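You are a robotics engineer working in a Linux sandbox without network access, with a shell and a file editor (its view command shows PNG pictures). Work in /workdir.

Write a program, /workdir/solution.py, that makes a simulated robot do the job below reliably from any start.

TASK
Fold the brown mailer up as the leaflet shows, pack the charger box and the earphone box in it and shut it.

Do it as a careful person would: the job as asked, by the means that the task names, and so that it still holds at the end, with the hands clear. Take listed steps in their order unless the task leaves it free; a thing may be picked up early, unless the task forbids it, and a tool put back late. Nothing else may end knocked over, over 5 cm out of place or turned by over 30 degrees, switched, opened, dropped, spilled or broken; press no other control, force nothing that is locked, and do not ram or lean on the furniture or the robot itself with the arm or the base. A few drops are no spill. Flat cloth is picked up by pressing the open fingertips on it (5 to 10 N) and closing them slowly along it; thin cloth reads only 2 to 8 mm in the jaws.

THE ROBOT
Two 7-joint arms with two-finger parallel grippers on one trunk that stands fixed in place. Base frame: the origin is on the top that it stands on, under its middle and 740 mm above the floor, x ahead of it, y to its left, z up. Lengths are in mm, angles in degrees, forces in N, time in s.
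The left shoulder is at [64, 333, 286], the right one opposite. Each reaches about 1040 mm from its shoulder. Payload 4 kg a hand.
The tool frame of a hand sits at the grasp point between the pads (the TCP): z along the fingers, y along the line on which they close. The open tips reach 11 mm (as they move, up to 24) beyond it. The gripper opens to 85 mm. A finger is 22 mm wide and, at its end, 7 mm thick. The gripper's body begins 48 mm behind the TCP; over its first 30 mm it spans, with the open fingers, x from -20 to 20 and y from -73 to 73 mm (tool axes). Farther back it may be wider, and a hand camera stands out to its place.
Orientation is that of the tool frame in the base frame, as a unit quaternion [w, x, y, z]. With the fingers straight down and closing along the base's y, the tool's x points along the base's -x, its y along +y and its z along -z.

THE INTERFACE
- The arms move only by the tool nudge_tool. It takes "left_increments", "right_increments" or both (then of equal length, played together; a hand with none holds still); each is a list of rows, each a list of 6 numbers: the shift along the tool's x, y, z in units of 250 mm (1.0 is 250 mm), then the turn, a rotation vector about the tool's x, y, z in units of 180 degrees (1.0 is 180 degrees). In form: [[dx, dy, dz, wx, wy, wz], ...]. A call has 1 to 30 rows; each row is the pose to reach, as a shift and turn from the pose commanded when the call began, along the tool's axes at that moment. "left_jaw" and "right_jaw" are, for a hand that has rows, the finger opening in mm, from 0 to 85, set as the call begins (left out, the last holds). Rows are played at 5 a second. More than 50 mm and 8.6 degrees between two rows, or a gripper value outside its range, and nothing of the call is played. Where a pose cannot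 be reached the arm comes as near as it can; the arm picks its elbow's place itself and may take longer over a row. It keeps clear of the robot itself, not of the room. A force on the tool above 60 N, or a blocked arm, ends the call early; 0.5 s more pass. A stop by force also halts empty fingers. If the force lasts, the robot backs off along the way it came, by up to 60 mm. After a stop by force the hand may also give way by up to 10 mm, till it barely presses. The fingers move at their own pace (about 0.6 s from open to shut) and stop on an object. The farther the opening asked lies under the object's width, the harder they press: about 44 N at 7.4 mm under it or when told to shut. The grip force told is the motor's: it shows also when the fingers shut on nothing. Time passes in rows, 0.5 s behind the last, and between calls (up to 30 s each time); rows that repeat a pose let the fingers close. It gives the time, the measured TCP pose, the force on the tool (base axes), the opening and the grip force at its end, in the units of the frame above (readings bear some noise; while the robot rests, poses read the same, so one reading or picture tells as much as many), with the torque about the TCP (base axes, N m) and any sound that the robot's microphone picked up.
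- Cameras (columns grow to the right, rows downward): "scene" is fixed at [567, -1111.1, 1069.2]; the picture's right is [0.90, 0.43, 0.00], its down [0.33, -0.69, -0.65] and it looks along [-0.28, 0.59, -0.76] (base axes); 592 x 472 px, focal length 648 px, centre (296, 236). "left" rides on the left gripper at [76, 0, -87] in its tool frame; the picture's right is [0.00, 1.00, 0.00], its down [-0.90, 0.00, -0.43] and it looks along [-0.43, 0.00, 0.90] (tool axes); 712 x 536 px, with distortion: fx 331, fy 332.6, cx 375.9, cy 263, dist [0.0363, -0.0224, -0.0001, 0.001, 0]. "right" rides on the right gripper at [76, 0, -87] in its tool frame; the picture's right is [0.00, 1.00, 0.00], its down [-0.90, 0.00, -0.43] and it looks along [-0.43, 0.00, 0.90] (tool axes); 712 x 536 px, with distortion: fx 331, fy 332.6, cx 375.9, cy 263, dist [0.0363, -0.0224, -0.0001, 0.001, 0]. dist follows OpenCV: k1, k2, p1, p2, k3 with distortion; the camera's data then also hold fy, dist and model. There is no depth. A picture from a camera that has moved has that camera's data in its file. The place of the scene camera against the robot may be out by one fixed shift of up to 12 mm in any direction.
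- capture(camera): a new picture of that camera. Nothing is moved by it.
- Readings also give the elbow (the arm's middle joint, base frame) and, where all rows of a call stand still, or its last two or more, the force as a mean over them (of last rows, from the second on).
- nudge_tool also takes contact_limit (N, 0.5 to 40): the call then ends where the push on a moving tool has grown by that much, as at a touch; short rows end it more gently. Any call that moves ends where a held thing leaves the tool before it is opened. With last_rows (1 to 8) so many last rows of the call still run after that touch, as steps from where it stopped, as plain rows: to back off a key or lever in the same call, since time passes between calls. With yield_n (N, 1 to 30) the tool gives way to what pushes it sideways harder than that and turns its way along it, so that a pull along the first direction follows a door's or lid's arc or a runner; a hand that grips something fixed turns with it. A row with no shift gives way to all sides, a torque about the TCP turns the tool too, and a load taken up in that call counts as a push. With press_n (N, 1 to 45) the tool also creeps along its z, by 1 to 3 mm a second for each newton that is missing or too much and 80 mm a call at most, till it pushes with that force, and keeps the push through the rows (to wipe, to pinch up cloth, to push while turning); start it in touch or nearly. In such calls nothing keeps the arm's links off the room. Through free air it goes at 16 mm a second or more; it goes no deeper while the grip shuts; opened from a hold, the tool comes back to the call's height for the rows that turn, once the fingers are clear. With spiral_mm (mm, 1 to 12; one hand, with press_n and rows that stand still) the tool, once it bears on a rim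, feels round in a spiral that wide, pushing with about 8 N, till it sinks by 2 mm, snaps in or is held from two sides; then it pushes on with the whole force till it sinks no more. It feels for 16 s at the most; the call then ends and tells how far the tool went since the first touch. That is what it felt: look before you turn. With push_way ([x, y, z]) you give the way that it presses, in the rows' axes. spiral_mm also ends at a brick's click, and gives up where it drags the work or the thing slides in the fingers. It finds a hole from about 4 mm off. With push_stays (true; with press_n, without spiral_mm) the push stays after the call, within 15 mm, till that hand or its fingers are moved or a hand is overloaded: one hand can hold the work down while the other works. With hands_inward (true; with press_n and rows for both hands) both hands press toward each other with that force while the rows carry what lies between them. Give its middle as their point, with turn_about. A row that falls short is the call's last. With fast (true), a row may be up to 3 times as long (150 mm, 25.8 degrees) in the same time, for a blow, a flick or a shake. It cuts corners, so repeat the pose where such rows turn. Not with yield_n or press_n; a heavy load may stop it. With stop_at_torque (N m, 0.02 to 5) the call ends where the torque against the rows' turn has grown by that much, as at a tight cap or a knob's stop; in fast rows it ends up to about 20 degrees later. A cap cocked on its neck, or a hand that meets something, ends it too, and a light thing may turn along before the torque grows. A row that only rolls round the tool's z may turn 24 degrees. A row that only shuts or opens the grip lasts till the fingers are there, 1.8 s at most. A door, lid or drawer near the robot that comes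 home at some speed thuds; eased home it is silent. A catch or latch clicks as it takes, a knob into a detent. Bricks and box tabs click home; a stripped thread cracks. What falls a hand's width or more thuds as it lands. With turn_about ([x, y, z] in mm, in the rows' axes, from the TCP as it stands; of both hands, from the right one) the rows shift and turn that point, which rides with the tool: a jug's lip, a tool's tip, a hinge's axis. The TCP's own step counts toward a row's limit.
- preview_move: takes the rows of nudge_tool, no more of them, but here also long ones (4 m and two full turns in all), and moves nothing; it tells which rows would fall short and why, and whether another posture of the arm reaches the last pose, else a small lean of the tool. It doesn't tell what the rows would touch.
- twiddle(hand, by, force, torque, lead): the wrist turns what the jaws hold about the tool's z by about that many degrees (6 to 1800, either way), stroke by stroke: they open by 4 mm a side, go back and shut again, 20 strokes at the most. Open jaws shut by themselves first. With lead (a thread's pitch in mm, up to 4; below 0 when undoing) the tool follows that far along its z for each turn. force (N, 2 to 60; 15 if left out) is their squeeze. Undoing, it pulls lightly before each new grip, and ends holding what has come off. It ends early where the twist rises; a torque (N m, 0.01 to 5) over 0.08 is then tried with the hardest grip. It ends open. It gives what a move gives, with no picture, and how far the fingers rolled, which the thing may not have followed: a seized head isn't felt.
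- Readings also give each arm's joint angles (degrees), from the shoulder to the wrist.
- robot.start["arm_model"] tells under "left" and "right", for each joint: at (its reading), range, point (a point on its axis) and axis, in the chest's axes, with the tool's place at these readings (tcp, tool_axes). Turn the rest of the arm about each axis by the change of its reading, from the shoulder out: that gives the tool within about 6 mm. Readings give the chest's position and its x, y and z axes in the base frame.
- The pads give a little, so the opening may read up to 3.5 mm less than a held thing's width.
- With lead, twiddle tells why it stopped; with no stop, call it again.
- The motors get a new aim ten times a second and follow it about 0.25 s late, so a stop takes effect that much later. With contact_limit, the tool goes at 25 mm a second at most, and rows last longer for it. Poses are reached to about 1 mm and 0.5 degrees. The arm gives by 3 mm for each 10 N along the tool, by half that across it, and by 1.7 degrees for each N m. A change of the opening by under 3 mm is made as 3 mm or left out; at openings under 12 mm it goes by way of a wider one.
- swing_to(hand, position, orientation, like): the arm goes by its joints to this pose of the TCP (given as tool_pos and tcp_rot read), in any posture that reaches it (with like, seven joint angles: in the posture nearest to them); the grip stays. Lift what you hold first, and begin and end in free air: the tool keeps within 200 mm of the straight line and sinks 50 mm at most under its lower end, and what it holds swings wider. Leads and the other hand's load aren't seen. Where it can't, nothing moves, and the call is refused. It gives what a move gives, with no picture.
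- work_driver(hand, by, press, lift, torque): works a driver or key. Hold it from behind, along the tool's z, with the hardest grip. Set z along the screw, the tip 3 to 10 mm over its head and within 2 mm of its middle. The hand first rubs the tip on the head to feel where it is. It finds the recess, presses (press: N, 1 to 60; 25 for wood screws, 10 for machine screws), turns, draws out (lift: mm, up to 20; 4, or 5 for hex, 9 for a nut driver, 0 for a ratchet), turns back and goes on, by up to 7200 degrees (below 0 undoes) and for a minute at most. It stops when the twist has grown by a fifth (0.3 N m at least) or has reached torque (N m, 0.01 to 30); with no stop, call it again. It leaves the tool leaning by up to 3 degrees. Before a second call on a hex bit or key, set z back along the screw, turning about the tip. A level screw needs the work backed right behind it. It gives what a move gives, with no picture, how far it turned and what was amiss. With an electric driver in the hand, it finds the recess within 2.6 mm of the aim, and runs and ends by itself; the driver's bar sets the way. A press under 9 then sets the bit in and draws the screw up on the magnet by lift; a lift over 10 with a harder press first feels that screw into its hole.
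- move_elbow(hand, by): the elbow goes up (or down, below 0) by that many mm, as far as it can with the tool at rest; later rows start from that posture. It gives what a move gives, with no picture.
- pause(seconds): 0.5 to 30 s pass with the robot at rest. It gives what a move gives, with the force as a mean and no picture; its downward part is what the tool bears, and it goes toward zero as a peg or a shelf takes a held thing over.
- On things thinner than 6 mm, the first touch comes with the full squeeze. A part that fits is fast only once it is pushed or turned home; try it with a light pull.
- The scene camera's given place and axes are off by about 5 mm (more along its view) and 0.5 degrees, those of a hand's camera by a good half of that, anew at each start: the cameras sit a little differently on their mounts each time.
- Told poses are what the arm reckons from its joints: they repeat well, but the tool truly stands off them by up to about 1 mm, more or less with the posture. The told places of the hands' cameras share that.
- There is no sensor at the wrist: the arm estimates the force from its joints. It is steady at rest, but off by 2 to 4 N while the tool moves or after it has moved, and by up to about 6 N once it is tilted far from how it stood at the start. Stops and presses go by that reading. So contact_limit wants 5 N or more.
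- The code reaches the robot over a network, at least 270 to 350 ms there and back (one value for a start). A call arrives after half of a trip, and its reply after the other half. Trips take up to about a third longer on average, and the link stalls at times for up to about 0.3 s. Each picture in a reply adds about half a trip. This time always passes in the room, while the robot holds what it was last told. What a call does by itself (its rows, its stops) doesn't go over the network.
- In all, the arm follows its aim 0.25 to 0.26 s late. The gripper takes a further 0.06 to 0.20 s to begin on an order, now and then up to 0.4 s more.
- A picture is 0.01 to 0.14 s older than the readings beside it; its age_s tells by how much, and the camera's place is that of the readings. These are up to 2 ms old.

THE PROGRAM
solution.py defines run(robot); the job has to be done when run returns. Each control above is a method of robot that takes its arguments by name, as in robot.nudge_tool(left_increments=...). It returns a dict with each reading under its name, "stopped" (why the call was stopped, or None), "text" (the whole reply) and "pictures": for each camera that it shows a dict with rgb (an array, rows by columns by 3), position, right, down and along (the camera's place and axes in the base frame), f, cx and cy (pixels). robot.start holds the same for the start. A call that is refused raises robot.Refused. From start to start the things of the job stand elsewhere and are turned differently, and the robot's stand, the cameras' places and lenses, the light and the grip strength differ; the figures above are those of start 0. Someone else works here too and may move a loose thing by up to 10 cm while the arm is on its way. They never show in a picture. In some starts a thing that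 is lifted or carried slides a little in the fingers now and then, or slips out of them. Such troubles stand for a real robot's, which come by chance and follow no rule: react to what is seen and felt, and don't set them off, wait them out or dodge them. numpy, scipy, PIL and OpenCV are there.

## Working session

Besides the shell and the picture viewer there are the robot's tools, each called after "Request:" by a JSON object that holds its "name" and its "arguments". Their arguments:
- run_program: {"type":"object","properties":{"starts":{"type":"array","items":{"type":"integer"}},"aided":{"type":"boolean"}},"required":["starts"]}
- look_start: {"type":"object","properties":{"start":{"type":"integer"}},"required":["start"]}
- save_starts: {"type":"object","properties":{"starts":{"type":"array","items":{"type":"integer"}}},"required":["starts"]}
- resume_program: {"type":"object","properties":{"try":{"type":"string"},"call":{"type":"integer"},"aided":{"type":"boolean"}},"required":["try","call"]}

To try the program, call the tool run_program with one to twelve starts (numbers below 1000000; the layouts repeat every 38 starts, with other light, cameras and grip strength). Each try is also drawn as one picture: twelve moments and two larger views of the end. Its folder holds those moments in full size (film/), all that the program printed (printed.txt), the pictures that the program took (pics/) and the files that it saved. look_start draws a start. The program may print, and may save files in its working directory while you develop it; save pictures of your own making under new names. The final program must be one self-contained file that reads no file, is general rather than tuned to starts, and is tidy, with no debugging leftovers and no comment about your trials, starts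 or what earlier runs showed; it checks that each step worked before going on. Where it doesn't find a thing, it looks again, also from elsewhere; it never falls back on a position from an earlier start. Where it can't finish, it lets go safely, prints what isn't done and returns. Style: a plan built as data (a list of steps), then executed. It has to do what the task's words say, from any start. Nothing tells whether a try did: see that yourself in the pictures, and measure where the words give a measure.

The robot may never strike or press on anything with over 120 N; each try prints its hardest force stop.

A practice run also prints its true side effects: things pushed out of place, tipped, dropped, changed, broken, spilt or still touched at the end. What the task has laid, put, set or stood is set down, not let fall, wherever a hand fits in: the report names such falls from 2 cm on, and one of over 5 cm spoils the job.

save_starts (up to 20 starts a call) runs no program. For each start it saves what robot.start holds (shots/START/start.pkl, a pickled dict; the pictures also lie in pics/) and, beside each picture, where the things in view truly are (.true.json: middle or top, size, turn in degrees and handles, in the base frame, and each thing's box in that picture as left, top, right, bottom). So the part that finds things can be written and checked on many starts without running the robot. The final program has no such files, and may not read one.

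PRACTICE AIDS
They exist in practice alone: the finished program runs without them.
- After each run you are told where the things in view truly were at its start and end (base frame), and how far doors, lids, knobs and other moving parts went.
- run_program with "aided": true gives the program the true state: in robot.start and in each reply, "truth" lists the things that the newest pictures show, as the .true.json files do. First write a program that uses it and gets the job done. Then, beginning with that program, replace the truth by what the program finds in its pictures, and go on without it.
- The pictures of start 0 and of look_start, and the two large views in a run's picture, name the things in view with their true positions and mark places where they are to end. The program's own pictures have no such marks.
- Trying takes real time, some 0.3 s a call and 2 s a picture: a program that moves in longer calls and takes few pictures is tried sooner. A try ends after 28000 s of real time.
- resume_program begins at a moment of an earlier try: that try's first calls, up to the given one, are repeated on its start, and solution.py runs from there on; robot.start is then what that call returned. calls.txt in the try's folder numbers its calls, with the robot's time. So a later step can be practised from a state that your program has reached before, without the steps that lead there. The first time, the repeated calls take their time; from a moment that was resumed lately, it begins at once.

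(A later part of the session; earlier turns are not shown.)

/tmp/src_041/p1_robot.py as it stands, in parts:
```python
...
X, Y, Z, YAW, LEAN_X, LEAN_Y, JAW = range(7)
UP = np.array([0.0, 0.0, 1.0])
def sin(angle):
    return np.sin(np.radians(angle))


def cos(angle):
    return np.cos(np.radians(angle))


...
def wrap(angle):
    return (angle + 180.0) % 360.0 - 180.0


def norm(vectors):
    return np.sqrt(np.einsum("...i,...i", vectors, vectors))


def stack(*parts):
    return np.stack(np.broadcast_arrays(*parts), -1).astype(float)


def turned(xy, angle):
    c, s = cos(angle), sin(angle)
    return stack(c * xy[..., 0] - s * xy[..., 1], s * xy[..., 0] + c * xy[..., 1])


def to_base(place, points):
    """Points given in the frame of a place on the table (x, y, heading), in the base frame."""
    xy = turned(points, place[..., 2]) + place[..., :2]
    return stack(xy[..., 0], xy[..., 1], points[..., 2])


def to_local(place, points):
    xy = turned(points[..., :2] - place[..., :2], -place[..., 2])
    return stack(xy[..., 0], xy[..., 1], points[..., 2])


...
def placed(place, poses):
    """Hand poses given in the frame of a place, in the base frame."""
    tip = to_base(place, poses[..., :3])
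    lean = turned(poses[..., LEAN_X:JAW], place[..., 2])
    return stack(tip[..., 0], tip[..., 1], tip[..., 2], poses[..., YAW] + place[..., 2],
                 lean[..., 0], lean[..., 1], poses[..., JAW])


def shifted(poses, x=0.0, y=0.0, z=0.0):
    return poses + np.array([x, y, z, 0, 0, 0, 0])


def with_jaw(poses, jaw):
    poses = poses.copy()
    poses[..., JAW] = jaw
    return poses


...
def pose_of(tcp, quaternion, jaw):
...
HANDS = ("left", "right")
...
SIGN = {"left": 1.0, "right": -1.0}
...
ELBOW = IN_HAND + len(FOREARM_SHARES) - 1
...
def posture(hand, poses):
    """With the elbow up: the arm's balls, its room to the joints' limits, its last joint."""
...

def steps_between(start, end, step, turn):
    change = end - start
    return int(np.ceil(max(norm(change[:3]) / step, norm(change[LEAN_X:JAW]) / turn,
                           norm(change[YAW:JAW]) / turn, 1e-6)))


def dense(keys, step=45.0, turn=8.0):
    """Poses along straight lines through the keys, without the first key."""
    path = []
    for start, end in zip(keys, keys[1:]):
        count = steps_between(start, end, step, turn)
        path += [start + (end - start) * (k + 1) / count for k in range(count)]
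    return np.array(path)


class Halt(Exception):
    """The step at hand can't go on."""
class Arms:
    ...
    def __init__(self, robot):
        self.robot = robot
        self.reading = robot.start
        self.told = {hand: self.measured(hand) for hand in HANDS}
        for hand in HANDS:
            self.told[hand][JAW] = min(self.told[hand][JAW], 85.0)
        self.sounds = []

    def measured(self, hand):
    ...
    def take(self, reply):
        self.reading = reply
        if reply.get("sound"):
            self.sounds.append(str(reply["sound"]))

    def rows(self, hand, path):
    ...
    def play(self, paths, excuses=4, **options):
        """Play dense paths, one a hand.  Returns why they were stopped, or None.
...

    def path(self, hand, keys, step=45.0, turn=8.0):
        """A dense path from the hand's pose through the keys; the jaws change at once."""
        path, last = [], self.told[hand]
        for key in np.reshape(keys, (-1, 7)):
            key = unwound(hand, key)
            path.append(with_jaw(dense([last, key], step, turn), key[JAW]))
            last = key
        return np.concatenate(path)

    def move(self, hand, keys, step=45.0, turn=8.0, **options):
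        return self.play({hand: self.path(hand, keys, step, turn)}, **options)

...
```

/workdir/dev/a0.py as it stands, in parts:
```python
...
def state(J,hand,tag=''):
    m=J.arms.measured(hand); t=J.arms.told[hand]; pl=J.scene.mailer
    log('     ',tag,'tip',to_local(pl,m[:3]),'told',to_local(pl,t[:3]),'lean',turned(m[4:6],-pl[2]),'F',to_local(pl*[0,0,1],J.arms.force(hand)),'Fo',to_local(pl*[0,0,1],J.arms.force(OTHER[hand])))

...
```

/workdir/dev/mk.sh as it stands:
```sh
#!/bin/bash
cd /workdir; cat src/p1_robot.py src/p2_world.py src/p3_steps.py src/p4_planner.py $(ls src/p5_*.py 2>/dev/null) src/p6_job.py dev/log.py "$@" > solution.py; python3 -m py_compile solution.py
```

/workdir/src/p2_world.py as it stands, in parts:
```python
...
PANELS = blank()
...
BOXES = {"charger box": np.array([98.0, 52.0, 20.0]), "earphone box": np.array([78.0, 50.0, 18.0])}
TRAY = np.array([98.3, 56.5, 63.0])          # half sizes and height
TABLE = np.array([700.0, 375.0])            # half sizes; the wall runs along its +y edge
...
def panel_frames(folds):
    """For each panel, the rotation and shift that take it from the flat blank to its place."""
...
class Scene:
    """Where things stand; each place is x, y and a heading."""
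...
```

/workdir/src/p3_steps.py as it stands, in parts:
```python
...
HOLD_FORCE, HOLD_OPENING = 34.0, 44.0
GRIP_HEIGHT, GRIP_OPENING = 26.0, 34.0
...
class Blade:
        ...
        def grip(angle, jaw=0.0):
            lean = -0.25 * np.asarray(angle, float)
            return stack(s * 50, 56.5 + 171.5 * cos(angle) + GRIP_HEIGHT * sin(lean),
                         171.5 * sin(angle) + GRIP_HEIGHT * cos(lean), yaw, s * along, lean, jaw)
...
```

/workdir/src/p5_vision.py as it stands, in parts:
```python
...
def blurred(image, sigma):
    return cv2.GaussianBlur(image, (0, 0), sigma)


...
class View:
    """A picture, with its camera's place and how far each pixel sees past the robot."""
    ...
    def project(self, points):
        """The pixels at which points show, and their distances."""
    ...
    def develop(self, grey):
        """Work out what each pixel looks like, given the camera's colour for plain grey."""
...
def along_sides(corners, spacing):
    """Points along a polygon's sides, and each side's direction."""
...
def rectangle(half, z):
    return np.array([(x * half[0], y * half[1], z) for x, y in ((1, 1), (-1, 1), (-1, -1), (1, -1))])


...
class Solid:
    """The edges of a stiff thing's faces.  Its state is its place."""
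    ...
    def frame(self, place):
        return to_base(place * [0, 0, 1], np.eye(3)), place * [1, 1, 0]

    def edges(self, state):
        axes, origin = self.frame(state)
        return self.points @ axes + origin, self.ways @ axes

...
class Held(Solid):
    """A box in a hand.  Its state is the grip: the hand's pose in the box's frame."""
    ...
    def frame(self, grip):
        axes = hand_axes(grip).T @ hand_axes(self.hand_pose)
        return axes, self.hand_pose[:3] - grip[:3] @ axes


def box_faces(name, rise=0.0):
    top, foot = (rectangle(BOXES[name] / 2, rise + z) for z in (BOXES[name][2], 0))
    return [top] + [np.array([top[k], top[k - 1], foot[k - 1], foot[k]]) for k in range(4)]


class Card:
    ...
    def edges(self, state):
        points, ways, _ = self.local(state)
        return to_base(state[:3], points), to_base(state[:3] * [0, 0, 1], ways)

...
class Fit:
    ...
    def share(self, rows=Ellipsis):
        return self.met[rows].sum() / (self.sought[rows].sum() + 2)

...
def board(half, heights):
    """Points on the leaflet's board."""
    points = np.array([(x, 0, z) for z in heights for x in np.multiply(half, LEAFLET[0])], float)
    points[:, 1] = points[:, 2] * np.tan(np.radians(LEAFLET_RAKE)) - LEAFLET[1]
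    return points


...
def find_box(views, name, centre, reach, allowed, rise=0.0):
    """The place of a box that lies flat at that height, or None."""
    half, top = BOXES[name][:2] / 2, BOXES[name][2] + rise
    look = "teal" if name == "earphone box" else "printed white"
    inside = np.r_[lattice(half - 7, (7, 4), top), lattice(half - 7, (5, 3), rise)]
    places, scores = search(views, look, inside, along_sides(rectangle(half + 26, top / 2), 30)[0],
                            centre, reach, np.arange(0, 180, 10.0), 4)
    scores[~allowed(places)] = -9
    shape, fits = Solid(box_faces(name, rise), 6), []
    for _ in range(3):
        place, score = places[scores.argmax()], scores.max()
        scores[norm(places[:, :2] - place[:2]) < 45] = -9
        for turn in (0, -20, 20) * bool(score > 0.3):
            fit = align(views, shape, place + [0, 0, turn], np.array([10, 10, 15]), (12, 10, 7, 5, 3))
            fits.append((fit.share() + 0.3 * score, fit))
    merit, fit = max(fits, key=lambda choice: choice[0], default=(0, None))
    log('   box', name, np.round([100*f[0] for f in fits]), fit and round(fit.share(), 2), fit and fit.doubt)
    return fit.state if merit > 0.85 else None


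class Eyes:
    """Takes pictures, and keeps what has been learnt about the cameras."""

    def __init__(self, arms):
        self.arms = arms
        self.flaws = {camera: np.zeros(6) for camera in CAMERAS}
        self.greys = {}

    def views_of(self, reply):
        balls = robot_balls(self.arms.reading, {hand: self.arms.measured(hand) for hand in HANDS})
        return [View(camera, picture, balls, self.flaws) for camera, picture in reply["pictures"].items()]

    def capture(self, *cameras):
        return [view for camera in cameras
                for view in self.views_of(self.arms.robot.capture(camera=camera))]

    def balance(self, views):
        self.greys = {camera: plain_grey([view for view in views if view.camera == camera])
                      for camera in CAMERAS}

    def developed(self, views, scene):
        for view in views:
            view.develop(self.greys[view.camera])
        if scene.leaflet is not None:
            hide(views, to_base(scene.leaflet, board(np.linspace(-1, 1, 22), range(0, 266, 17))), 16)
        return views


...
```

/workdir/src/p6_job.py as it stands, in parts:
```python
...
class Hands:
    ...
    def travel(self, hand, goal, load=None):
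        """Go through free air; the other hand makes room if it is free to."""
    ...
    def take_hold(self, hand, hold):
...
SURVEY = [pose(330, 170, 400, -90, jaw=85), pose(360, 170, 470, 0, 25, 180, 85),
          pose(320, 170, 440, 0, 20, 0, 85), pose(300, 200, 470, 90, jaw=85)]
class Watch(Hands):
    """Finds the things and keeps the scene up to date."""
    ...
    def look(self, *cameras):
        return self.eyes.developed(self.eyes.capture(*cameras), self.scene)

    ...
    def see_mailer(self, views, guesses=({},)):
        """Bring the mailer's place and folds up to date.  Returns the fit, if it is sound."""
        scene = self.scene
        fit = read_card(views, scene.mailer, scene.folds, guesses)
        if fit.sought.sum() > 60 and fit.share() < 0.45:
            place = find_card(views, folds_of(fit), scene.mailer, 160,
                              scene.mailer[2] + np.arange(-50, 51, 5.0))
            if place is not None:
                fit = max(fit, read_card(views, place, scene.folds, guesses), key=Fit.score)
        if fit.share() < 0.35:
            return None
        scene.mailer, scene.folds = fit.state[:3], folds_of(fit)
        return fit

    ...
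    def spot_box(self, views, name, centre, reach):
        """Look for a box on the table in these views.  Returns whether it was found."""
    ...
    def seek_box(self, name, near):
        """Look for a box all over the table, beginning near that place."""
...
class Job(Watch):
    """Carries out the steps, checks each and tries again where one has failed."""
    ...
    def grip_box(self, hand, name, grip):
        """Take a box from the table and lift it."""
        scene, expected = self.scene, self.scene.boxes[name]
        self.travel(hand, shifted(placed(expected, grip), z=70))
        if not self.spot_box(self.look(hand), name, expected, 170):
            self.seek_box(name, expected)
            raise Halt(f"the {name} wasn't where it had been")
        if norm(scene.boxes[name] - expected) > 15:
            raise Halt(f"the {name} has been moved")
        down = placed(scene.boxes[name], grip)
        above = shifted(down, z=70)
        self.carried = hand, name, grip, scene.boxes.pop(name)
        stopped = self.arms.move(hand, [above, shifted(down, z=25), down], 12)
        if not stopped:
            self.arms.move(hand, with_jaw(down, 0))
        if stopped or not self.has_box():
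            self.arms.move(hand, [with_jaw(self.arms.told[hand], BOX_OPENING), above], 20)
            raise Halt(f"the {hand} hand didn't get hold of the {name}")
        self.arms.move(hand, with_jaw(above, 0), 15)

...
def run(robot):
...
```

```bash
cd /workdir; python3 - <<'P'
import pickle,numpy as np
o=pickle.load(open('dev/lay.pkl','rb'))
o[12].update(table=np.array([5.9,322.7,90.]),leaflet=np.array([-215,300,90.]))
o[18].update(table=np.array([364,-235,-45.]),leaflet=np.array([500,-70,-45.]))
o[24].update(table=np.array([363,-259,-45.]),leaflet=np.array([455,-26,-42.]))
o[36]['earphone box']=np.array([30,130,0.])
pickle.dump(o,open('dev/lay.pkl','wb'))
P
cat > dev/fake.py <<'P'
# dry run on a kinematic fake robot with a ray-cast world: python3 dev/fake.py K [blind]
import sys,time,pickle,os,traceback
for f in ('p1_robot','p2_world','p3_steps','p4_planner','p5_vision','p6_job'): exec(compile(open(f'/workdir/src/{f}.py').read(),f,'exec'))
np.set_printoptions(precision=1,suppress=True,linewidth=200)
LAY=pickle.load(open('/workdir/dev/lay.pkl','rb'))
RAYS={}
class Fake:
    class Refused(Exception): pass
    def __init__(s,k,render=True):
        s.start=pickle.load(open(f'/workdir/shots/{k}/start.pkl','rb')); s.state={k:v for k,v in s.start.items() if k!='pictures'}; s.n=0; s.t=0; s.pics=0
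        s.state['stopped']=None; s.state['text']=''; L=LAY[k]; s.cams=s.start['pictures']
        s.w=Scene(L['table'],L['leaflet'],L['brown mailer'].copy()); s.box={n:(L[n].copy(),0) for n in BOXES}; s.inhand=None; s.grip=None; s.render=render; s.lastpics=[]
        if render: s.start={**s.start,'pictures':{c:s.picture(c) for c in CAMERAS}}
    def pose(s,h): return pose_of(s.state[h+'_tool_pos'],s.state[h+'_tcp_rot'],0)
    def nudge_tool(s,**k):
        s.n+=1; st=s.state=dict(s.state); dt=0
        for h in HANDS:
            if h+'_increments' in k:
                rows=np.array(k[h+'_increments']); R=Rotation.from_quat(np.roll(st[h+'_tcp_rot'],-1)); dt=len(rows)*0.2+0.9; assert len(rows)<=30
                d=np.diff(np.r_[np.zeros((1,6)),rows],axis=0); assert norm(d[:,:3]).max()*250<50, d
                rr=Rotation.from_rotvec(np.r_[np.zeros((1,3)),rows[:,3:]]*np.pi); assert np.degrees((rr[:-1].inv()*rr[1:]).magnitude()).max()<8.6, np.degrees((rr[:-1].inv()*rr[1:]).magnitude())
                if h+'_jaw' in k:
                    assert 0<=k[h+'_jaw']<=85
                    st[h+'_finger_gap']=max(k[h+'_jaw'],2); p=s.pose(h)
                    if k[h+'_jaw']==0:
                        for n,(b,z) in s.box.items():
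                            if z==0 and p[Z]<20 and norm(p[:2]-b[:2])<40:
                                g=placed(np.array([0,0,-b[2]]),shifted(p,*-b[:2])); s.inhand=(h,n,g); st[h+'_finger_gap']=BOXES[n][1]-1
                        q=to_local(s.w.mailer,p[:3])
                        if abs(q[0])<5 and abs(q[2]-GRIP_HEIGHT)<3: s.grip=(h,q,p[YAW]-s.w.mailer[2])
                    else:
                        if s.grip and s.grip[0]==h: s.grip=None
                        if s.inhand and s.inhand[0]==h:
                            _,n,g=s.inhand; s.inhand=None; t=p[YAW]-g[YAW]; b=np.r_[p[:2]-turned(g,t),t]; q=to_local(s.w.mailer,b*[1,1,0])
                            s.box[n]=(np.r_[q[:2]+[22*(q[0]>0),0],t-s.w.mailer[2]],3) if (abs(q[:2])<TRAY[:2]).all() else (b,0)
                st[h+'_tool_pos']=st[h+'_tool_pos']+R.apply(rows[-1,:3]*250)
                st[h+'_tcp_rot']=np.roll((R*rr[-1]).as_quat(),1)
                p=s.pose(h); b,room,j7=posture(h,p)
                if room<-10: log('   !! room',h,room,p)
                st[h+'_elbow']=b[ELBOW]; st[h+'_joint angles']=[0]*6+[SIGN[h]*j7]
                st[h+'_contact_force']=[0,0,HOLD_FORCE*(p[Z]<-3 or 50<p[Z]<72)]
                if s.grip and s.grip[0]==h and s.dragging:
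                    t=p[YAW]-s.grip[2]; s.w.mailer=np.r_[p[:2]-turned(s.grip[1],t),t]
        s.t+=dt; return st
    dragging=False
    def pause(s,seconds): s.t+=seconds+.4; return s.state
    def move_elbow(s,**k): s.t+=2; return s.state
    def capture(s,camera):
        s.t+=.6; s.pics+=1; return {'pictures':{camera:s.picture(camera)} if s.render else {}}
    def picture(s,c):
        P=dict(s.cams[c])
        if c!='scene':
            R=Rotation.from_quat(np.roll(s.state[c+'_tcp_rot'],-1)).as_matrix()
            P.update(position=s.state[c+'_tool_pos']+R@[76,0,-87],right=R@[0,1,0],down=R@[-cos(25.5),0,-sin(25.5)],along=R@[-sin(25.5),0,cos(25.5)])
        H,W=P['rgb'].shape[:2]
        if c not in RAYS:
            K=np.array([[P['f'],0,P['cx']],[0,P.get('fy',P['f']),P['cy']],[0,0,1.]]); g=np.float32(stack(*np.meshgrid(np.arange(W),np.arange(H)))).reshape(-1,1,2)
            u=cv2.undistortPoints(g,K,np.array(P.get('dist',np.zeros(5)),float)).reshape(H,W,2); RAYS[c]=np.float32(stack(u[...,0],u[...,1],1))
        A=np.float32([P['right'],P['down'],P['along']]); D=RAYS[c]@A; o=np.float32(P['position'])
        im=np.tile(np.float32([120,115,80]),(H,W,1)); zb=np.full((H,W),1e9,np.float32); v=View(c,P,np.zeros((0,4)),{c:np.zeros(6)})
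        def poly(Q,col,tex=False):
            Q=np.float32(Q); n=np.cross(Q[1]-Q[0],Q[2]-Q[1]); n/=norm(n); sl=np.s_[:,:]
            if ((Q-o)@A[2]).min()>30:
                px=v.project(along_sides(Q,40)[0].tolist()+Q.tolist()+0*o if 0 else np.r_[along_sides(Q,40)[0],Q])[0]; lo=np.maximum(px.min(0)-6,0).astype(int); hi=np.maximum(px.max(0)+6,0).astype(int); sl=np.s_[lo[1]:hi[1],lo[0]:hi[0]]
            d=D[sl]; t=((Q[0]-o)@n)/(d@n+1e-9); X_=o+t[...,None]*d; ok=(t>0)&(t<zb[sl])
            for a,b in zip(Q,np.roll(Q,-1,0)): ok&=(X_-a)@np.cross(n,b-a)>=-1e-3
            m=n*np.sign((o-Q[0])@n); cc=np.float32(col)*(.72+.28*(m@[.45,.3,.84]))*np.ones(ok.shape+(1,),np.float32)
            if tex: cc*=1-.3*(np.sin((X_-Q[0])@(Q[1]-Q[0])/norm(Q[1]-Q[0])*.8)>.3)[...,None]*(norm(X_-Q.mean(0))<30)[...,None]
            im[sl][ok]=cc[ok]; zb[sl][ok]=t[ok]
        w=s.w; poly(to_base(w.table,rectangle(TABLE,0)),[120,120,122]); poly(to_base(w.leaflet,board((-1,1),(0,265))[[0,1,3,2]]),[200,200,200])
        for x in(-.64,0,.64):
            for z in(42,120,196): poly(to_base(w.leaflet,board((x-.15,x+.15),(z-20,z+20))[[0,1,3,2]]-[0,1,0]),[170,135,90])
        for n,(M,sh) in panel_frames(w.folds).items():
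            if n:
                O=PANELS[n].outline; O=O[ConvexHull(O[:,:2]).vertices]
                for dz in(-1.4,1.4): poly(to_base(w.mailer,(O+dz*UP)@M.T+sh),[170,130,85])
        for n,(b,z) in s.box.items():
            for k,f in enumerate(box_faces(n,z)):
                if s.inhand and s.inhand[1]==n: ax,og=Held(n,s.pose(s.inhand[0])).frame(s.inhand[2]); f=f@ax+og
                else: f=to_base(w.mailer,to_base(b,f)) if z else to_base(b,f)
                poly(f,[40,130,130] if n[0]=='e' else [215,215,215],k==0)
        P['rgb']=np.uint8(np.clip(blurred(im,.7),0,255)); s.lastpics=(s.lastpics+[P['rgb']])[-6:]; return P
T0=time.time()
def log(*a): print('%4.0f %4.0f'%(R.t,time.time()-T0),*a,flush=True)
def wrapm(cls,name,f):
    old=getattr(cls,name); setattr(cls,name,lambda self,*a,**k:f(old,self,*a,**k))
def _drag(old,J,*a):
    J.take_hold(*a[:2]); R.dragging=True
    try: old(J,*a)
    finally: R.dragging=False
wrapm(Hands,'drag',_drag)
def _fold(old,J,step): J.step=step; old(J,step); J.step=None
wrapm(Job,'fold',_fold)
def _strike(old,J,*a):
    old(J,*a)
    if getattr(J,'step',None): R.w.folds={**R.w.folds,**J.step.sets}
wrapm(Hands,'strike',_strike)
def _see(old,J,views,*a):
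    if not R.render:
        J.scene.mailer,J.scene.folds=R.w.mailer.copy(),dict(R.w.folds); return Fit(np.r_[R.w.mailer,list(R.w.folds.values())],np.zeros(30),np.ones(1),np.ones(1))
    t=time.time(); fit=old(J,views,*a)
    e={n:int(J.scene.folds[n]-R.w.folds[n]) for n in PANELS if abs(J.scene.folds[n]-R.w.folds[n])>4}
    log('   see',len(views),'%.1fs'%(time.time()-t),fit and '%.2f'%fit.share(),J.scene.mailer-R.w.mailer,e); return fit
wrapm(Watch,'see_mailer',_see)
def _vf(old,J,h,*a):
    t=R.t; p=old(J,h,*a); log('   view',h,p,'%.0fs'%(R.t-t)); return p
wrapm(Watch,'view_from',_vf)
if __name__=='__main__':
    R=Fake(int(sys.argv[1]),len(sys.argv)<3)
    if not R.render:
        def survey(J):
            sc=J.scene; a=J.arms; sc.table,sc.leaflet,sc.mailer=R.w.table,R.w.leaflet,R.w.mailer.copy(); sc.boxes={n:b.copy() for n,(b,z) in R.box.items()}
            a.play({h:a.path(h,[with_jaw(shifted(a.told[h],z=330-a.told[h][Z]),85),SURVEY[0]*[1,SIGN[h],1,SIGN[h],1,1,1],SURVEY[1]*[1,SIGN[h],1,SIGN[h],1,1,1]]) for h in HANDS})
        Watch.survey=survey
        def find_box(views,name,centre,reach,allowed,rise=0):
            b,z=R.box[name]
            return None if bool(z)!=bool(rise) else np.r_[to_base(R.w.mailer,b*[1,1,0])[:2],b[2]+R.w.mailer[2]] if z else b.copy()
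        def align(views,shape,guess,*a): return Fit(guess,guess*0,np.ones(1),np.zeros(1))
    _outlook=outlook
    def outlook(sc,steps):
        f=f'/tmp/outlook_{sys.argv[1]}.pkl'
        if not os.path.exists(f): pickle.dump(_outlook(sc,steps),open(f,'wb'))
        return pickle.load(open(f,'rb'))
    try: run(R)
    finally:
        log('END calls',R.n,'pics',R.pics)
        if R.render: cv2.imwrite('/tmp/v.png',np.vstack([np.hstack([cv2.resize(i,(356,268)) for i in R.lastpics[j:j+3]]) for j in(0,3)])[:,:,::-1])
P
export OMP_NUM_THREADS=1 OPENBLAS_NUM_THREADS=1; (timeout 550 python3 dev/fake.py 7 > /tmp/f7.txt 2>&1 &) ; timeout 550 python3 dev/fake.py 13 blind 2>&1 | cut -c1-170 | tail -70; cat /tmp/f7.txt | cut -c1-200 | tail -40
```

```text
 102  113    drag left [  0.  228.9  26.    0.   24.    0.   34. ] [280. 480.  60.]
 131  113  room 27.6 right hold [ 0. 25.  3. 60. 15. 26. 44.] way [ -32.  -140.     1.4  -90.   -20.    -0.     0. ]
 147  113  work
 155  113    edge beyond 0.0 [0. 0. 0.]
 163  113    short 0.0
 180  114    view right [296.2 415.3 136.1 -30.   -0.  -30.    0. ] 2s
 181  114 == lid
 181  114  room 28.2 left hold [-168.     0.     2.8  225.   -19.8  -19.8   62. ] way [-50. 228.  26.   0.  12.  -0.   0.]
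 194  114  work
 215  114    view left [225.7 586.8 187.2 120.    0.   30.   34. ] 3s
 217  114 == back wall
 217  114  room 26.6 left hold [-188.     0.     0.9  405.    -9.9   -9.9   62. ] way [-72.   81.5  48.6   0.   24.   34.    0. ]
 234  115  work
 240  115    short 0.0
 260  115    view left [329.5 486.  177.7 120.   30.   -0.    0. ] 4s
 261  115 == right back ear
 261  115  room 29.2 left hold [-52.  -56.5  26.    0.  -24.   -0.   34. ] way [138.  108.4  16.   25.   38.    0.    0. ]
 275  116  work
 291  116    view left [266.5 647.8 112.4 -30.   -0.   30.    0. ] 3s
 292  116 == right front ear
 292  116  room 42.6 left hold [-52.  -56.5  26.    0.  -24.   -0.   34. ] way [ 138. -109.   27.  315.   18.    0.    0.]
 297  116  work
 311  116    view left [380.2 564.9 138.2 -30.   30.    0.    0. ] 2s
 312  116 == right side
 312  116  room 28.9 left hold [-52.  -56.5  26.  180.  -24.   -0.   34. ] way [120.  47. 128. -90.  28.   0.   0.]
 333  117  work
 398  117    view left [353.6 584.  140.9 -30.   30.   -0.    0. ] 2s
 399  117 == left back ear
 399  118    drag left [  0.  -56.5  26.    0.   24.    0.   34. ] [ 400. -160.  105.]
 421  118  room 33.2 right hold [  0.  -56.5  26.    0.   24.    0.   34. ] way [-138.  105.   16.  180.  -38.    0.    0.]
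 432  118  work
 447  118    view right [ 462.2 -277.7  117.  -150.    21.2  -21.2    0. ] 4s
 448  118 == left front ear
 448  118  room 41.4 right hold [  0.  -56.5  26.    0.   24.    0.   34. ] way [-138. -109.   27.  135.  -18.    0.    0.]
 452  118  work
 465  118    view right [ 475.  -267.8  138.2 -120.     0.   -30.     0. ] 1s
 466  118 == left side
 466  118  room 29.3 right hold [ 52.  -56.5  26.    0.   24.    0.   34. ] way [-120.   47.  128.  -90.  -28.    0.    0.]
 480  118  work
 545  118    view right [ 427.5 -294.8  137.9   -0.    21.2  -21.2    0. ] 2s
 546  118 == left wing
 546  119  room 40.7 right hold [ 52.  -56.5  26.    0.   24.    0.   34. ] way [-135.9  105.   116.   180.   -30.     0.     0. ]
 551  119  work
 572  119    view right [ 392.5 -292.4  223.6   -0.    21.2  -21.2    0. ] 2s
 573  119 == right wing
 573  119  room 20.8 left hold [  0.  -56.5  26.  180.  -24.   -0.   34. ] way [135.9 105.  116.    0.   30.    0.    0. ]
 582  119 END calls 191 pics 63
Traceback (most recent call last):
  File "/workdir/dev/fake.py", line 124, in <module>
    try: run(R)
         ~~~^^^
  File "p6_job", line 543, in run
  File "p6_job", line 511, in carry_out
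  File "/workdir/dev/fake.py", line 86, in <lambda>
    old=getattr(cls,name); setattr(cls,name,lambda self,*a,**k:f(old,self,*a,**k))
                                                               ~^^^^^^^^^^^^^^^^^
  File "/workdir/dev/fake.py", line 92, in _fold
    def _fold(old,J,step): J.step=step; old(J,step); J.step=None
                                        ~~~^^^^^^^^
  File "p6_job", line 437, in fold
  File "p6_job", line 60, in travel
    im=np.tile(np.float32([120,115,80]),(H,W,1)); zb=np.full((H,W),1e9,np.float32); v=View(c,P,np.zeros((0,4)),{c:np.zeros(6)})
    ^^^^^^^^^^^^^^^^^^^^^^^^
  File "p6_job", line 31, in follow
    else:
  File "p1_robot", line 299, in play
  File "/workdir/dev/fake.py", line 21, in nudge_tool
    rr=Rotation.from_rotvec(np.r_[np.zeros((1,3)),rows[:,3:]]*np.pi); assert np.degrees((rr[:-1].inv()*rr[1:]).magnitude()).max()<8.6, np.degrees((rr[:-1].inv()*rr[1:]).m
                                                                             ^^^^^^^^^^^^^^^^^^^^^^^^^^^^^^^^^^^^^^^^^^^^^^^^^^^^^^^^
AssertionError: [2.6 2.6 6.6 6.6 6.6 6.6 8.7 8.7 4.7 4.7]
  38   74    parks earphone box right [ 0.  0.  5.  0. 12.  0. 74.] [ 680. -720. -180.]
  43   74    box earphone box [138. 138.  63.  19.  19.  19.  19.  19.  19.] 0.92 [0.3 0.3 0.6]
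  56   75    in hand [ 0.2  0.  -0.   0.  -0.   0.   0. ] [0.9 0.5 0.9 0.7 0.7 0.9 0. ] 0.96
  60   78    parks charger box left [-14.   0.   5. 180.   0.   0.  74.] [200.   0.  30.]
  64   78    box charger box [83. 83. 83. 71. 71. 70. 45. 34. 36.] 0.52 [0.4 0.4 0.7]
  68   78    view right [ 193.1 -190.8  249.4  -90.    21.2  -21.2   74. ] 4s
  69   79    box charger box [115. 115.  57.  38.  37.  42.  38.  20.  37.] 0.78 [0.2 0.3 0.4]
  69   79 HALT the charger box wasn't where it had been
  72   79    view right [ 452.5 -243.2  131.8  -30.    30.     0.    74. ] 3s
  73   80    see 2 0.6s 0.72 [  0.3   0.3 359.9] {}
  73   84    parks charger box left [-14.   0.   5. 180.   0.   0.  74.] [200.   0.  30.]
  75   84    box charger box [83. 83. 82. 71. 70. 71. 46. 33. 37.] 0.53 [0.3 0.4 0.7]
  77   84    view right [ 225.3 -102.   250.6    0.    30.    -0.    74. ] 2s
  78   85    box charger box [110. 111. 103.  47.  48.  46.  23.  23.  23.] 0.73 [0.3 0.3 0.4]
  78   85 HALT the charger box wasn't where it had been
  80   85    view right [ 452.8 -243.3  131.9  -30.    30.    -0.    74. ] 2s
  82   86    see 2 0.6s 0.72 [  0.3   0.3 359.9] {}
  82   90    parks charger box left [-14.   0.   5. 180.   0.   0.  74.] [200.   0.  30.]
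  83   90    box charger box [83. 83. 54. 71. 71. 69. 46. 36. 33.] 0.52 [0.4 0.4 0.7]
  86   90    view right [ 225.4 -102.   250.6    0.    30.    -0.    74. ] 2s
  87   91    box charger box [110. 111. 106.  48.  47.  45.  23.  23.  53.] 0.73 [0.3 0.3 0.4]
  87   91 HALT the charger box wasn't where it had been
  89   91    view right [ 452.8 -243.3  131.9  -30.    30.    -0.    74. ] 2s
  90   92    see 2 0.6s 0.73 [  0.3   0.3 359.9] {}
  90   95    parks charger box left [-14.   0.   5. 180.   0.   0.  74.] [200.   0.  30.]
  92   96    box charger box [83. 83. 54. 71. 71. 69. 46. 34. 33.] 0.52 [0.4 0.4 0.7]
  94   96    view right [ 225.4 -102.1  250.6   -0.    30.    -0.    74. ] 2s
  95   96    box charger box [111. 111. 106.  48.  47.  45.  23.  23.  53.] 0.73 [0.3 0.3 0.4]
  95   96 HALT the charger box wasn't where it had been
  98   96    view right [ 452.9 -243.3  132.   -30.    30.    -0.    74. ] 2s
  99   98    see 2 0.6s 0.73 [  0.3   0.3 359.9] {}
  99  102    parks charger box left [-14.   0.   5. 180.   0.   0.  74.] [200.   0.  30.]
 101  102    box charger box [83. 83. 54. 71. 71. 70. 47. 35. 34.] 0.52 [0.4 0.4 0.7]
 103  102    view right [ 225.4 -102.1  250.6   -0.    30.    -0.    74. ] 2s
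 104  102    box charger box [110. 111. 104.  47.  47.  45.  23.  23.  53.] 0.73 [0.3 0.3 0.4]
 104  102 HALT the charger box wasn't where it had been
 106  103    view right [ 452.9 -243.3  131.8  -30.    30.     0.    74. ] 2s
 108  104    see 2 0.6s 0.73 [  0.4   0.3 359.9] {}
Stopped: it didn't stay so.  Not done: flap, front wall, lid, back wall, right back ear, right front ear, right side, left back ear, left front ear, left side, left wing, right wing, charger box, earp
 112  104 END calls 35 pics 37
```

```bash
cd /workdir; python3 - <<'P'
import re
p='src/p1_robot.py'; s=open(p).read()
s=s.replace("def dense(keys, step=45.0, turn=8.0):","def dense(keys, step=ROW_STEP, turn=ROW_TURN):")
s=s.replace("def path(self, hand, keys, step=45.0, turn=8.0):","def path(self, hand, keys, step=ROW_STEP, turn=ROW_TURN):")
s=s.replace("def move(self, hand, keys, step=45.0, turn=8.0, **options):","def move(self, hand, keys, step=ROW_STEP, turn=ROW_TURN, **options):")
s=s.replace("def steps_between(start, end, step, turn):","ROW_STEP, ROW_TURN = 44.0, 7.3              # the most that one row may shift and turn\n\n\ndef steps_between(start, end, step, turn):")
s=s.replace("""        self.sounds = []
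""","").replace("""        self.reading = reply
        if reply.get("sound"):
            self.sounds.append(str(reply["sound"]))
""","""        self.reading = reply
""")
open(p,'w').write(s)
P
head -30 /tmp/f7.txt | cut -c1-220
```

```text
  21    3    view left [ 214.6 -336.7  265.8   60.   -10.6   10.6   85. ] 4s
  25    4    view left [ 214.9 -322.6  263.2  -60.   -10.6   10.6   85. ] 4s
  31    4    view right [ 398.2 -379.5  242.1    0.    30.     0.    85. ] 2s
  38    4    view right [ 411.5 -375.4  234.4 -150.    30.    -0.    85. ] 6s
  38    5 calibrated [ 230.1 -405.9  306. ] [0.1 0.1 0. ] 0.79 {'scene': array([-2.4, -6.7,  3.9, -0.2,  0.1, -0.1]), 'left': array([-0.5, -0.4, -0.4, -0.1,  0.1, -0. ]), 'right': array([ 0.3,  0.2, -0.1,  0. , -0. , -0.
  38    6    box earphone box [118. 118.  79.  27.  27.  27.  26.  26.  26.] 0.61 [0.1 0.2 0.3]
  38    8    box charger box [119. 119.  63.  45.  44.  39.  27.  36.  43.] 0.78 [0.1 0.1 0.2]
  38   70 == flap
  38   74    parks earphone box right [ 0.  0.  5.  0. 12.  0. 74.] [ 680. -720. -180.]
  43   74    box earphone box [138. 138.  63.  19.  19.  19.  19.  19.  19.] 0.92 [0.3 0.3 0.6]
  56   75    in hand [ 0.2  0.  -0.   0.  -0.   0.   0. ] [0.9 0.5 0.9 0.7 0.7 0.9 0. ] 0.96
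  60   78    parks charger box left [-14.   0.   5. 180.   0.   0.  74.] [200.   0.  30.]
  64   78    box charger box [83. 83. 83. 71. 71. 70. 45. 34. 36.] 0.52 [0.4 0.4 0.7]
  68   78    view right [ 193.1 -190.8  249.4  -90.    21.2  -21.2   74. ] 4s
  69   79    box charger box [115. 115.  57.  38.  37.  42.  38.  20.  37.] 0.78 [0.2 0.3 0.4]
  69   79 HALT the charger box wasn't where it had been
  72   79    view right [ 452.5 -243.2  131.8  -30.    30.     0.    74. ] 3s
  73   80    see 2 0.6s 0.72 [  0.3   0.3 359.9] {}
  73   84    parks charger box left [-14.   0.   5. 180.   0.   0.  74.] [200.   0.  30.]
  75   84    box charger box [83. 83. 82. 71. 70. 71. 46. 33. 37.] 0.53 [0.3 0.4 0.7]
  77   84    view right [ 225.3 -102.   250.6    0.    30.    -0.    74. ] 2s
  78   85    box charger box [110. 111. 103.  47.  48.  46.  23.  23.  23.] 0.73 [0.3 0.3 0.4]
  78   85 HALT the charger box wasn't where it had been
  80   85    view right [ 452.8 -243.3  131.9  -30.    30.    -0.    74. ] 2s
  82   86    see 2 0.6s 0.72 [  0.3   0.3 359.9] {}
  82   90    parks charger box left [-14.   0.   5. 180.   0.   0.  74.] [200.   0.  30.]
  83   90    box charger box [83. 83. 54. 71. 71. 69. 46. 36. 33.] 0.52 [0.4 0.4 0.7]
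  86   90    view right [ 225.4 -102.   250.6    0.    30.    -0.    74. ] 2s
  87   91    box charger box [110. 111. 106.  48.  47.  45.  23.  23.  53.] 0.73 [0.3 0.3 0.4]
  87   91 HALT the charger box wasn't where it had been
```

View /tmp/v.png

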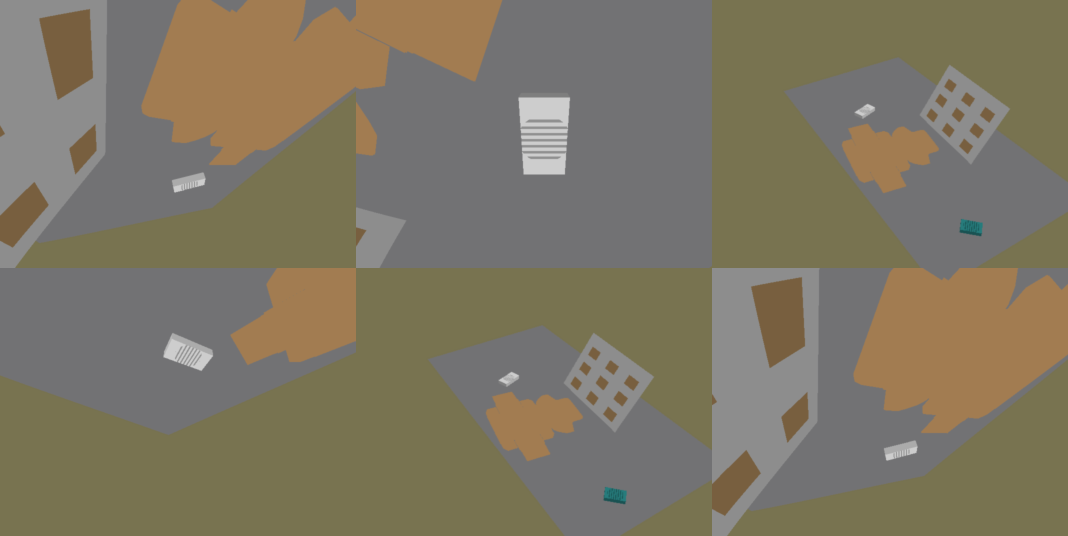

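```bash
cd /workdir; cat > /tmp/t1.py <<'P'
import sys; sys.argv=['x']; __name__='m'
exec(open('/workdir/dev/fake.py').read())
R=Fake(7); J=Job(R); a=J.arms
b=R.box['charger box'][0]; p=shifted(placed(b,np.array([-14,0,5,180,0,0,74.])),z=70)
a.move('left',p)
v=J.eyes.capture('left'); v[0].develop(np.ones(3,np.float32))
sh=Solid(box_faces('charger box'),6)
for g in (b,b+[5,5,0],b+[-8,3,10]):
    fit=align(v,sh,g,np.array([10,10,15]),(12,10,7,5,3)); print(fit.state-b,fit.share(),fit.sought.sum())
print(np.round(fit.met[fit.sought>0],1))
print(find_box(v,'charger box',b,170,lambda p:np.ones(len(p),bool))-b)
im=np.ascontiguousarray(np.uint8(v[0].rgb)); im[v[0].free<999]//=2
px=v[0].project(sh.edges(fit.state)[0])[0]
for q,s,m in zip(px,fit.sought,fit.met):
    if s: cv2.circle(im,tuple(np.int32(q)),2,(0,255,0) if m>.5 else (255,0,0),-1)
cv2.imwrite('/tmp/v.png',im[:,:,::-1])
P
python3 /tmp/t1.py
```

```text
[-0.  -0.1  0. ] 0.9627298784732036 70
[-0.  -0.1  0. ] 0.9625410209071643 70
[-0.  -0.1  0. ] 0.9625850068902128 70
[1. 1. 1. 1. 1. 1. 1. 1. 1. 1. 1. 1. 1. 1. 1. 1. 1. 1. 1. 1. 1. 1. 1. 1. 1. 1. 1. 1. 1. 1. 1. 1. 1. 1. 1. 1. 1. 1. 1. 1. 1. 1. 1. 1. 1. 1. 1. 1. 1. 1. 1. 1. 1. 1. 1. 1. 1. 1. 1. 1. 1. 1. 1. 1. 1. 1.
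 1. 1. 1. 1.]
   3    1    box charger box [83. 83. 52. 70. 70. 69. 46. 34. 34.] 0.52 [0.4 0.4 0.7]Traceback (most recent call last):
  File "/tmp/t1.py", line 11, in <module>
    print(find_box(v,'charger box',b,170,lambda p:np.ones(len(p),bool))-b)
          ~~~~~~~~~~~~~~~~~~~~~~~~~~~~~~~~~~~~~~~~~~~~~~~~~~~~~~~~~~~~~^~
TypeError: unsupported operand type(s) for -: 'NoneType' and 'float'
```

View /tmp/v.png

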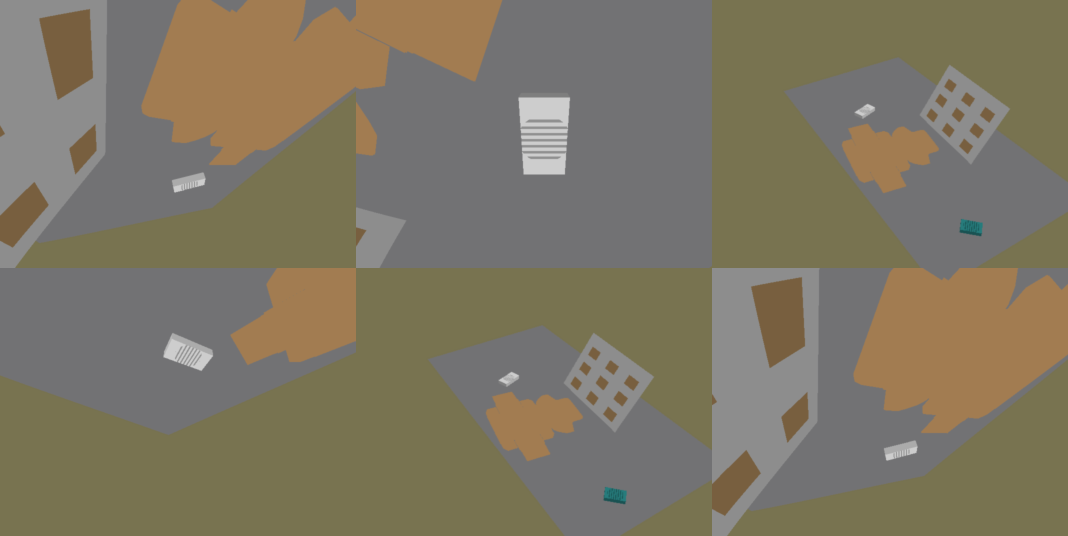

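```bash
cd /workdir; python3 - <<'P'
p='src/p5_vision.py'; s=open(p).read()
old=s[s.index("    shape, fits = Solid(box_faces(name, rise), 6), []"):s.index("class Eyes:")]
new='''    shape, fits = Solid(box_faces(name, rise), 6), []
    for _ in range(3):
        place, score = places[scores.argmax()], scores.max()
        scores[norm(places[:, :2] - place[:2]) < 45] = -9
        for along, turn in BOX_STARTS * bool(score > 0.2):
            guess = place + np.r_[along * cos(place[2]), along * sin(place[2]), turn]
            fit = align(views, shape, guess, np.array([10, 10, 15]), (12, 10, 7, 5, 3))
            fits.append((fit.share() + 0.3 * score, fit))
            if fit.share() > 0.8:
                break
    merit, fit = max(fits, key=lambda choice: choice[0], default=(0, None))
    log('   box', name, np.round([100*f[0] for f in fits]), fit and round(fit.share(), 2), fit and fit.doubt)
    return fit.state if merit > 0.85 else None


'''
s=s.replace(old,new)
s=s.replace('''def find_box(views''','''BOX_STARTS = [(0, 0), (0, -20), (0, 20), (-18, 0), (18, 0), (0, 90)]     # shift along it, turn


def find_box(views''')
open(p,'w').write(s)

p='src/p6_job.py'; s=open(p).read()
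s=s.replace('''        self.travel(hand, shifted(placed(expected, grip), z=70))
        if not self.spot_box(self.look(hand), name, expected, 170):
            self.seek_box(name, expected)
            raise Halt(f"the {name} wasn't where it had been")
        if norm(scene.boxes[name] - expected) > 15:
            raise Halt(f"the {name} has been moved")
        down = placed(scene.boxes[name], grip)
        above = shifted(down, z=70)
''','''        self.travel(hand, shifted(placed(expected, grip), z=70))
        sought = not self.spot_box(self.look(hand), name, expected, 170)
        if sought:
            self.seek_box(name, expected)
        if name not in scene.boxes or norm(scene.boxes[name] - expected) > 15:
            raise Halt(f"the {name} has been moved")
        down = placed(scene.boxes[name], grip)
        above = shifted(down, z=70)
        if sought:
            self.travel(hand, above)
''')
s=s.replace('''        if place is not None:
            last = scene.boxes.get(name, place)
            place[2] = last[2] + wrap(2 * (place[2] - last[2])) / 2
            scene.boxes[name] = place
''','''        if place is not None:
            last = self.headings.setdefault(name, place[2])
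            self.headings[name] = place[2] = last + wrap(2 * (place[2] - last)) / 2
            scene.boxes[name] = place
''')
open(p,'w').write(s)
P
grep -n "boxes\[" src/p6_job.py src/p4_planner.py src/p3_steps.py; grep -n "Pack.grips\|packing_grips\|self.grips" src/*.py
```

```text
src/p6_job.py:294:            scene.boxes[name] = place
src/p6_job.py:336:        scene, expected = self.scene, self.scene.boxes[name]
src/p6_job.py:341:        if name not in scene.boxes or norm(scene.boxes[name] - expected) > 15:
src/p6_job.py:343:        down = placed(scene.boxes[name], grip)
src/p6_job.py:386:        self.carried, self.scene.boxes[name] = None, place
src/p6_job.py:394:            up = unwound(hand, shifted(placed(self.scene.boxes[name], grip), z=70))
src/p4_planner.py:258:    places = scene.boxes[name] if places is None else places[:, None]
src/p4_planner.py:317:                     - 0.05 * norm(spots[:, :2] - scene.boxes[name][:2]) - 999 * (room < ENOUGH))
src/p3_steps.py:439:                 for grip in self.grips]
src/p3_steps.py:447:            rooms = np.minimum(rooms, [grip_room(scene, hand, self.name, self.grips) for hand in HANDS])
src/p3_steps.py:449:        return np.minimum(rooms, 2 * lying[:, None, None] + 6) - np.arange(len(self.grips))
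src/p4_planner.py:300:def plan_parking(scene, name, packing_grips, ground):
src/p4_planner.py:312:        later = grip_room(scene, hand, name, packing_grips[:1], spots)[:, 0]
src/p6_job.py:407:            ease = max(grip_room(scene, hand, name, Pack.grips).max() for hand in HANDS)
src/p6_job.py:410:                self.park(name, plan_parking(scene, name, Pack.grips, needed))
```

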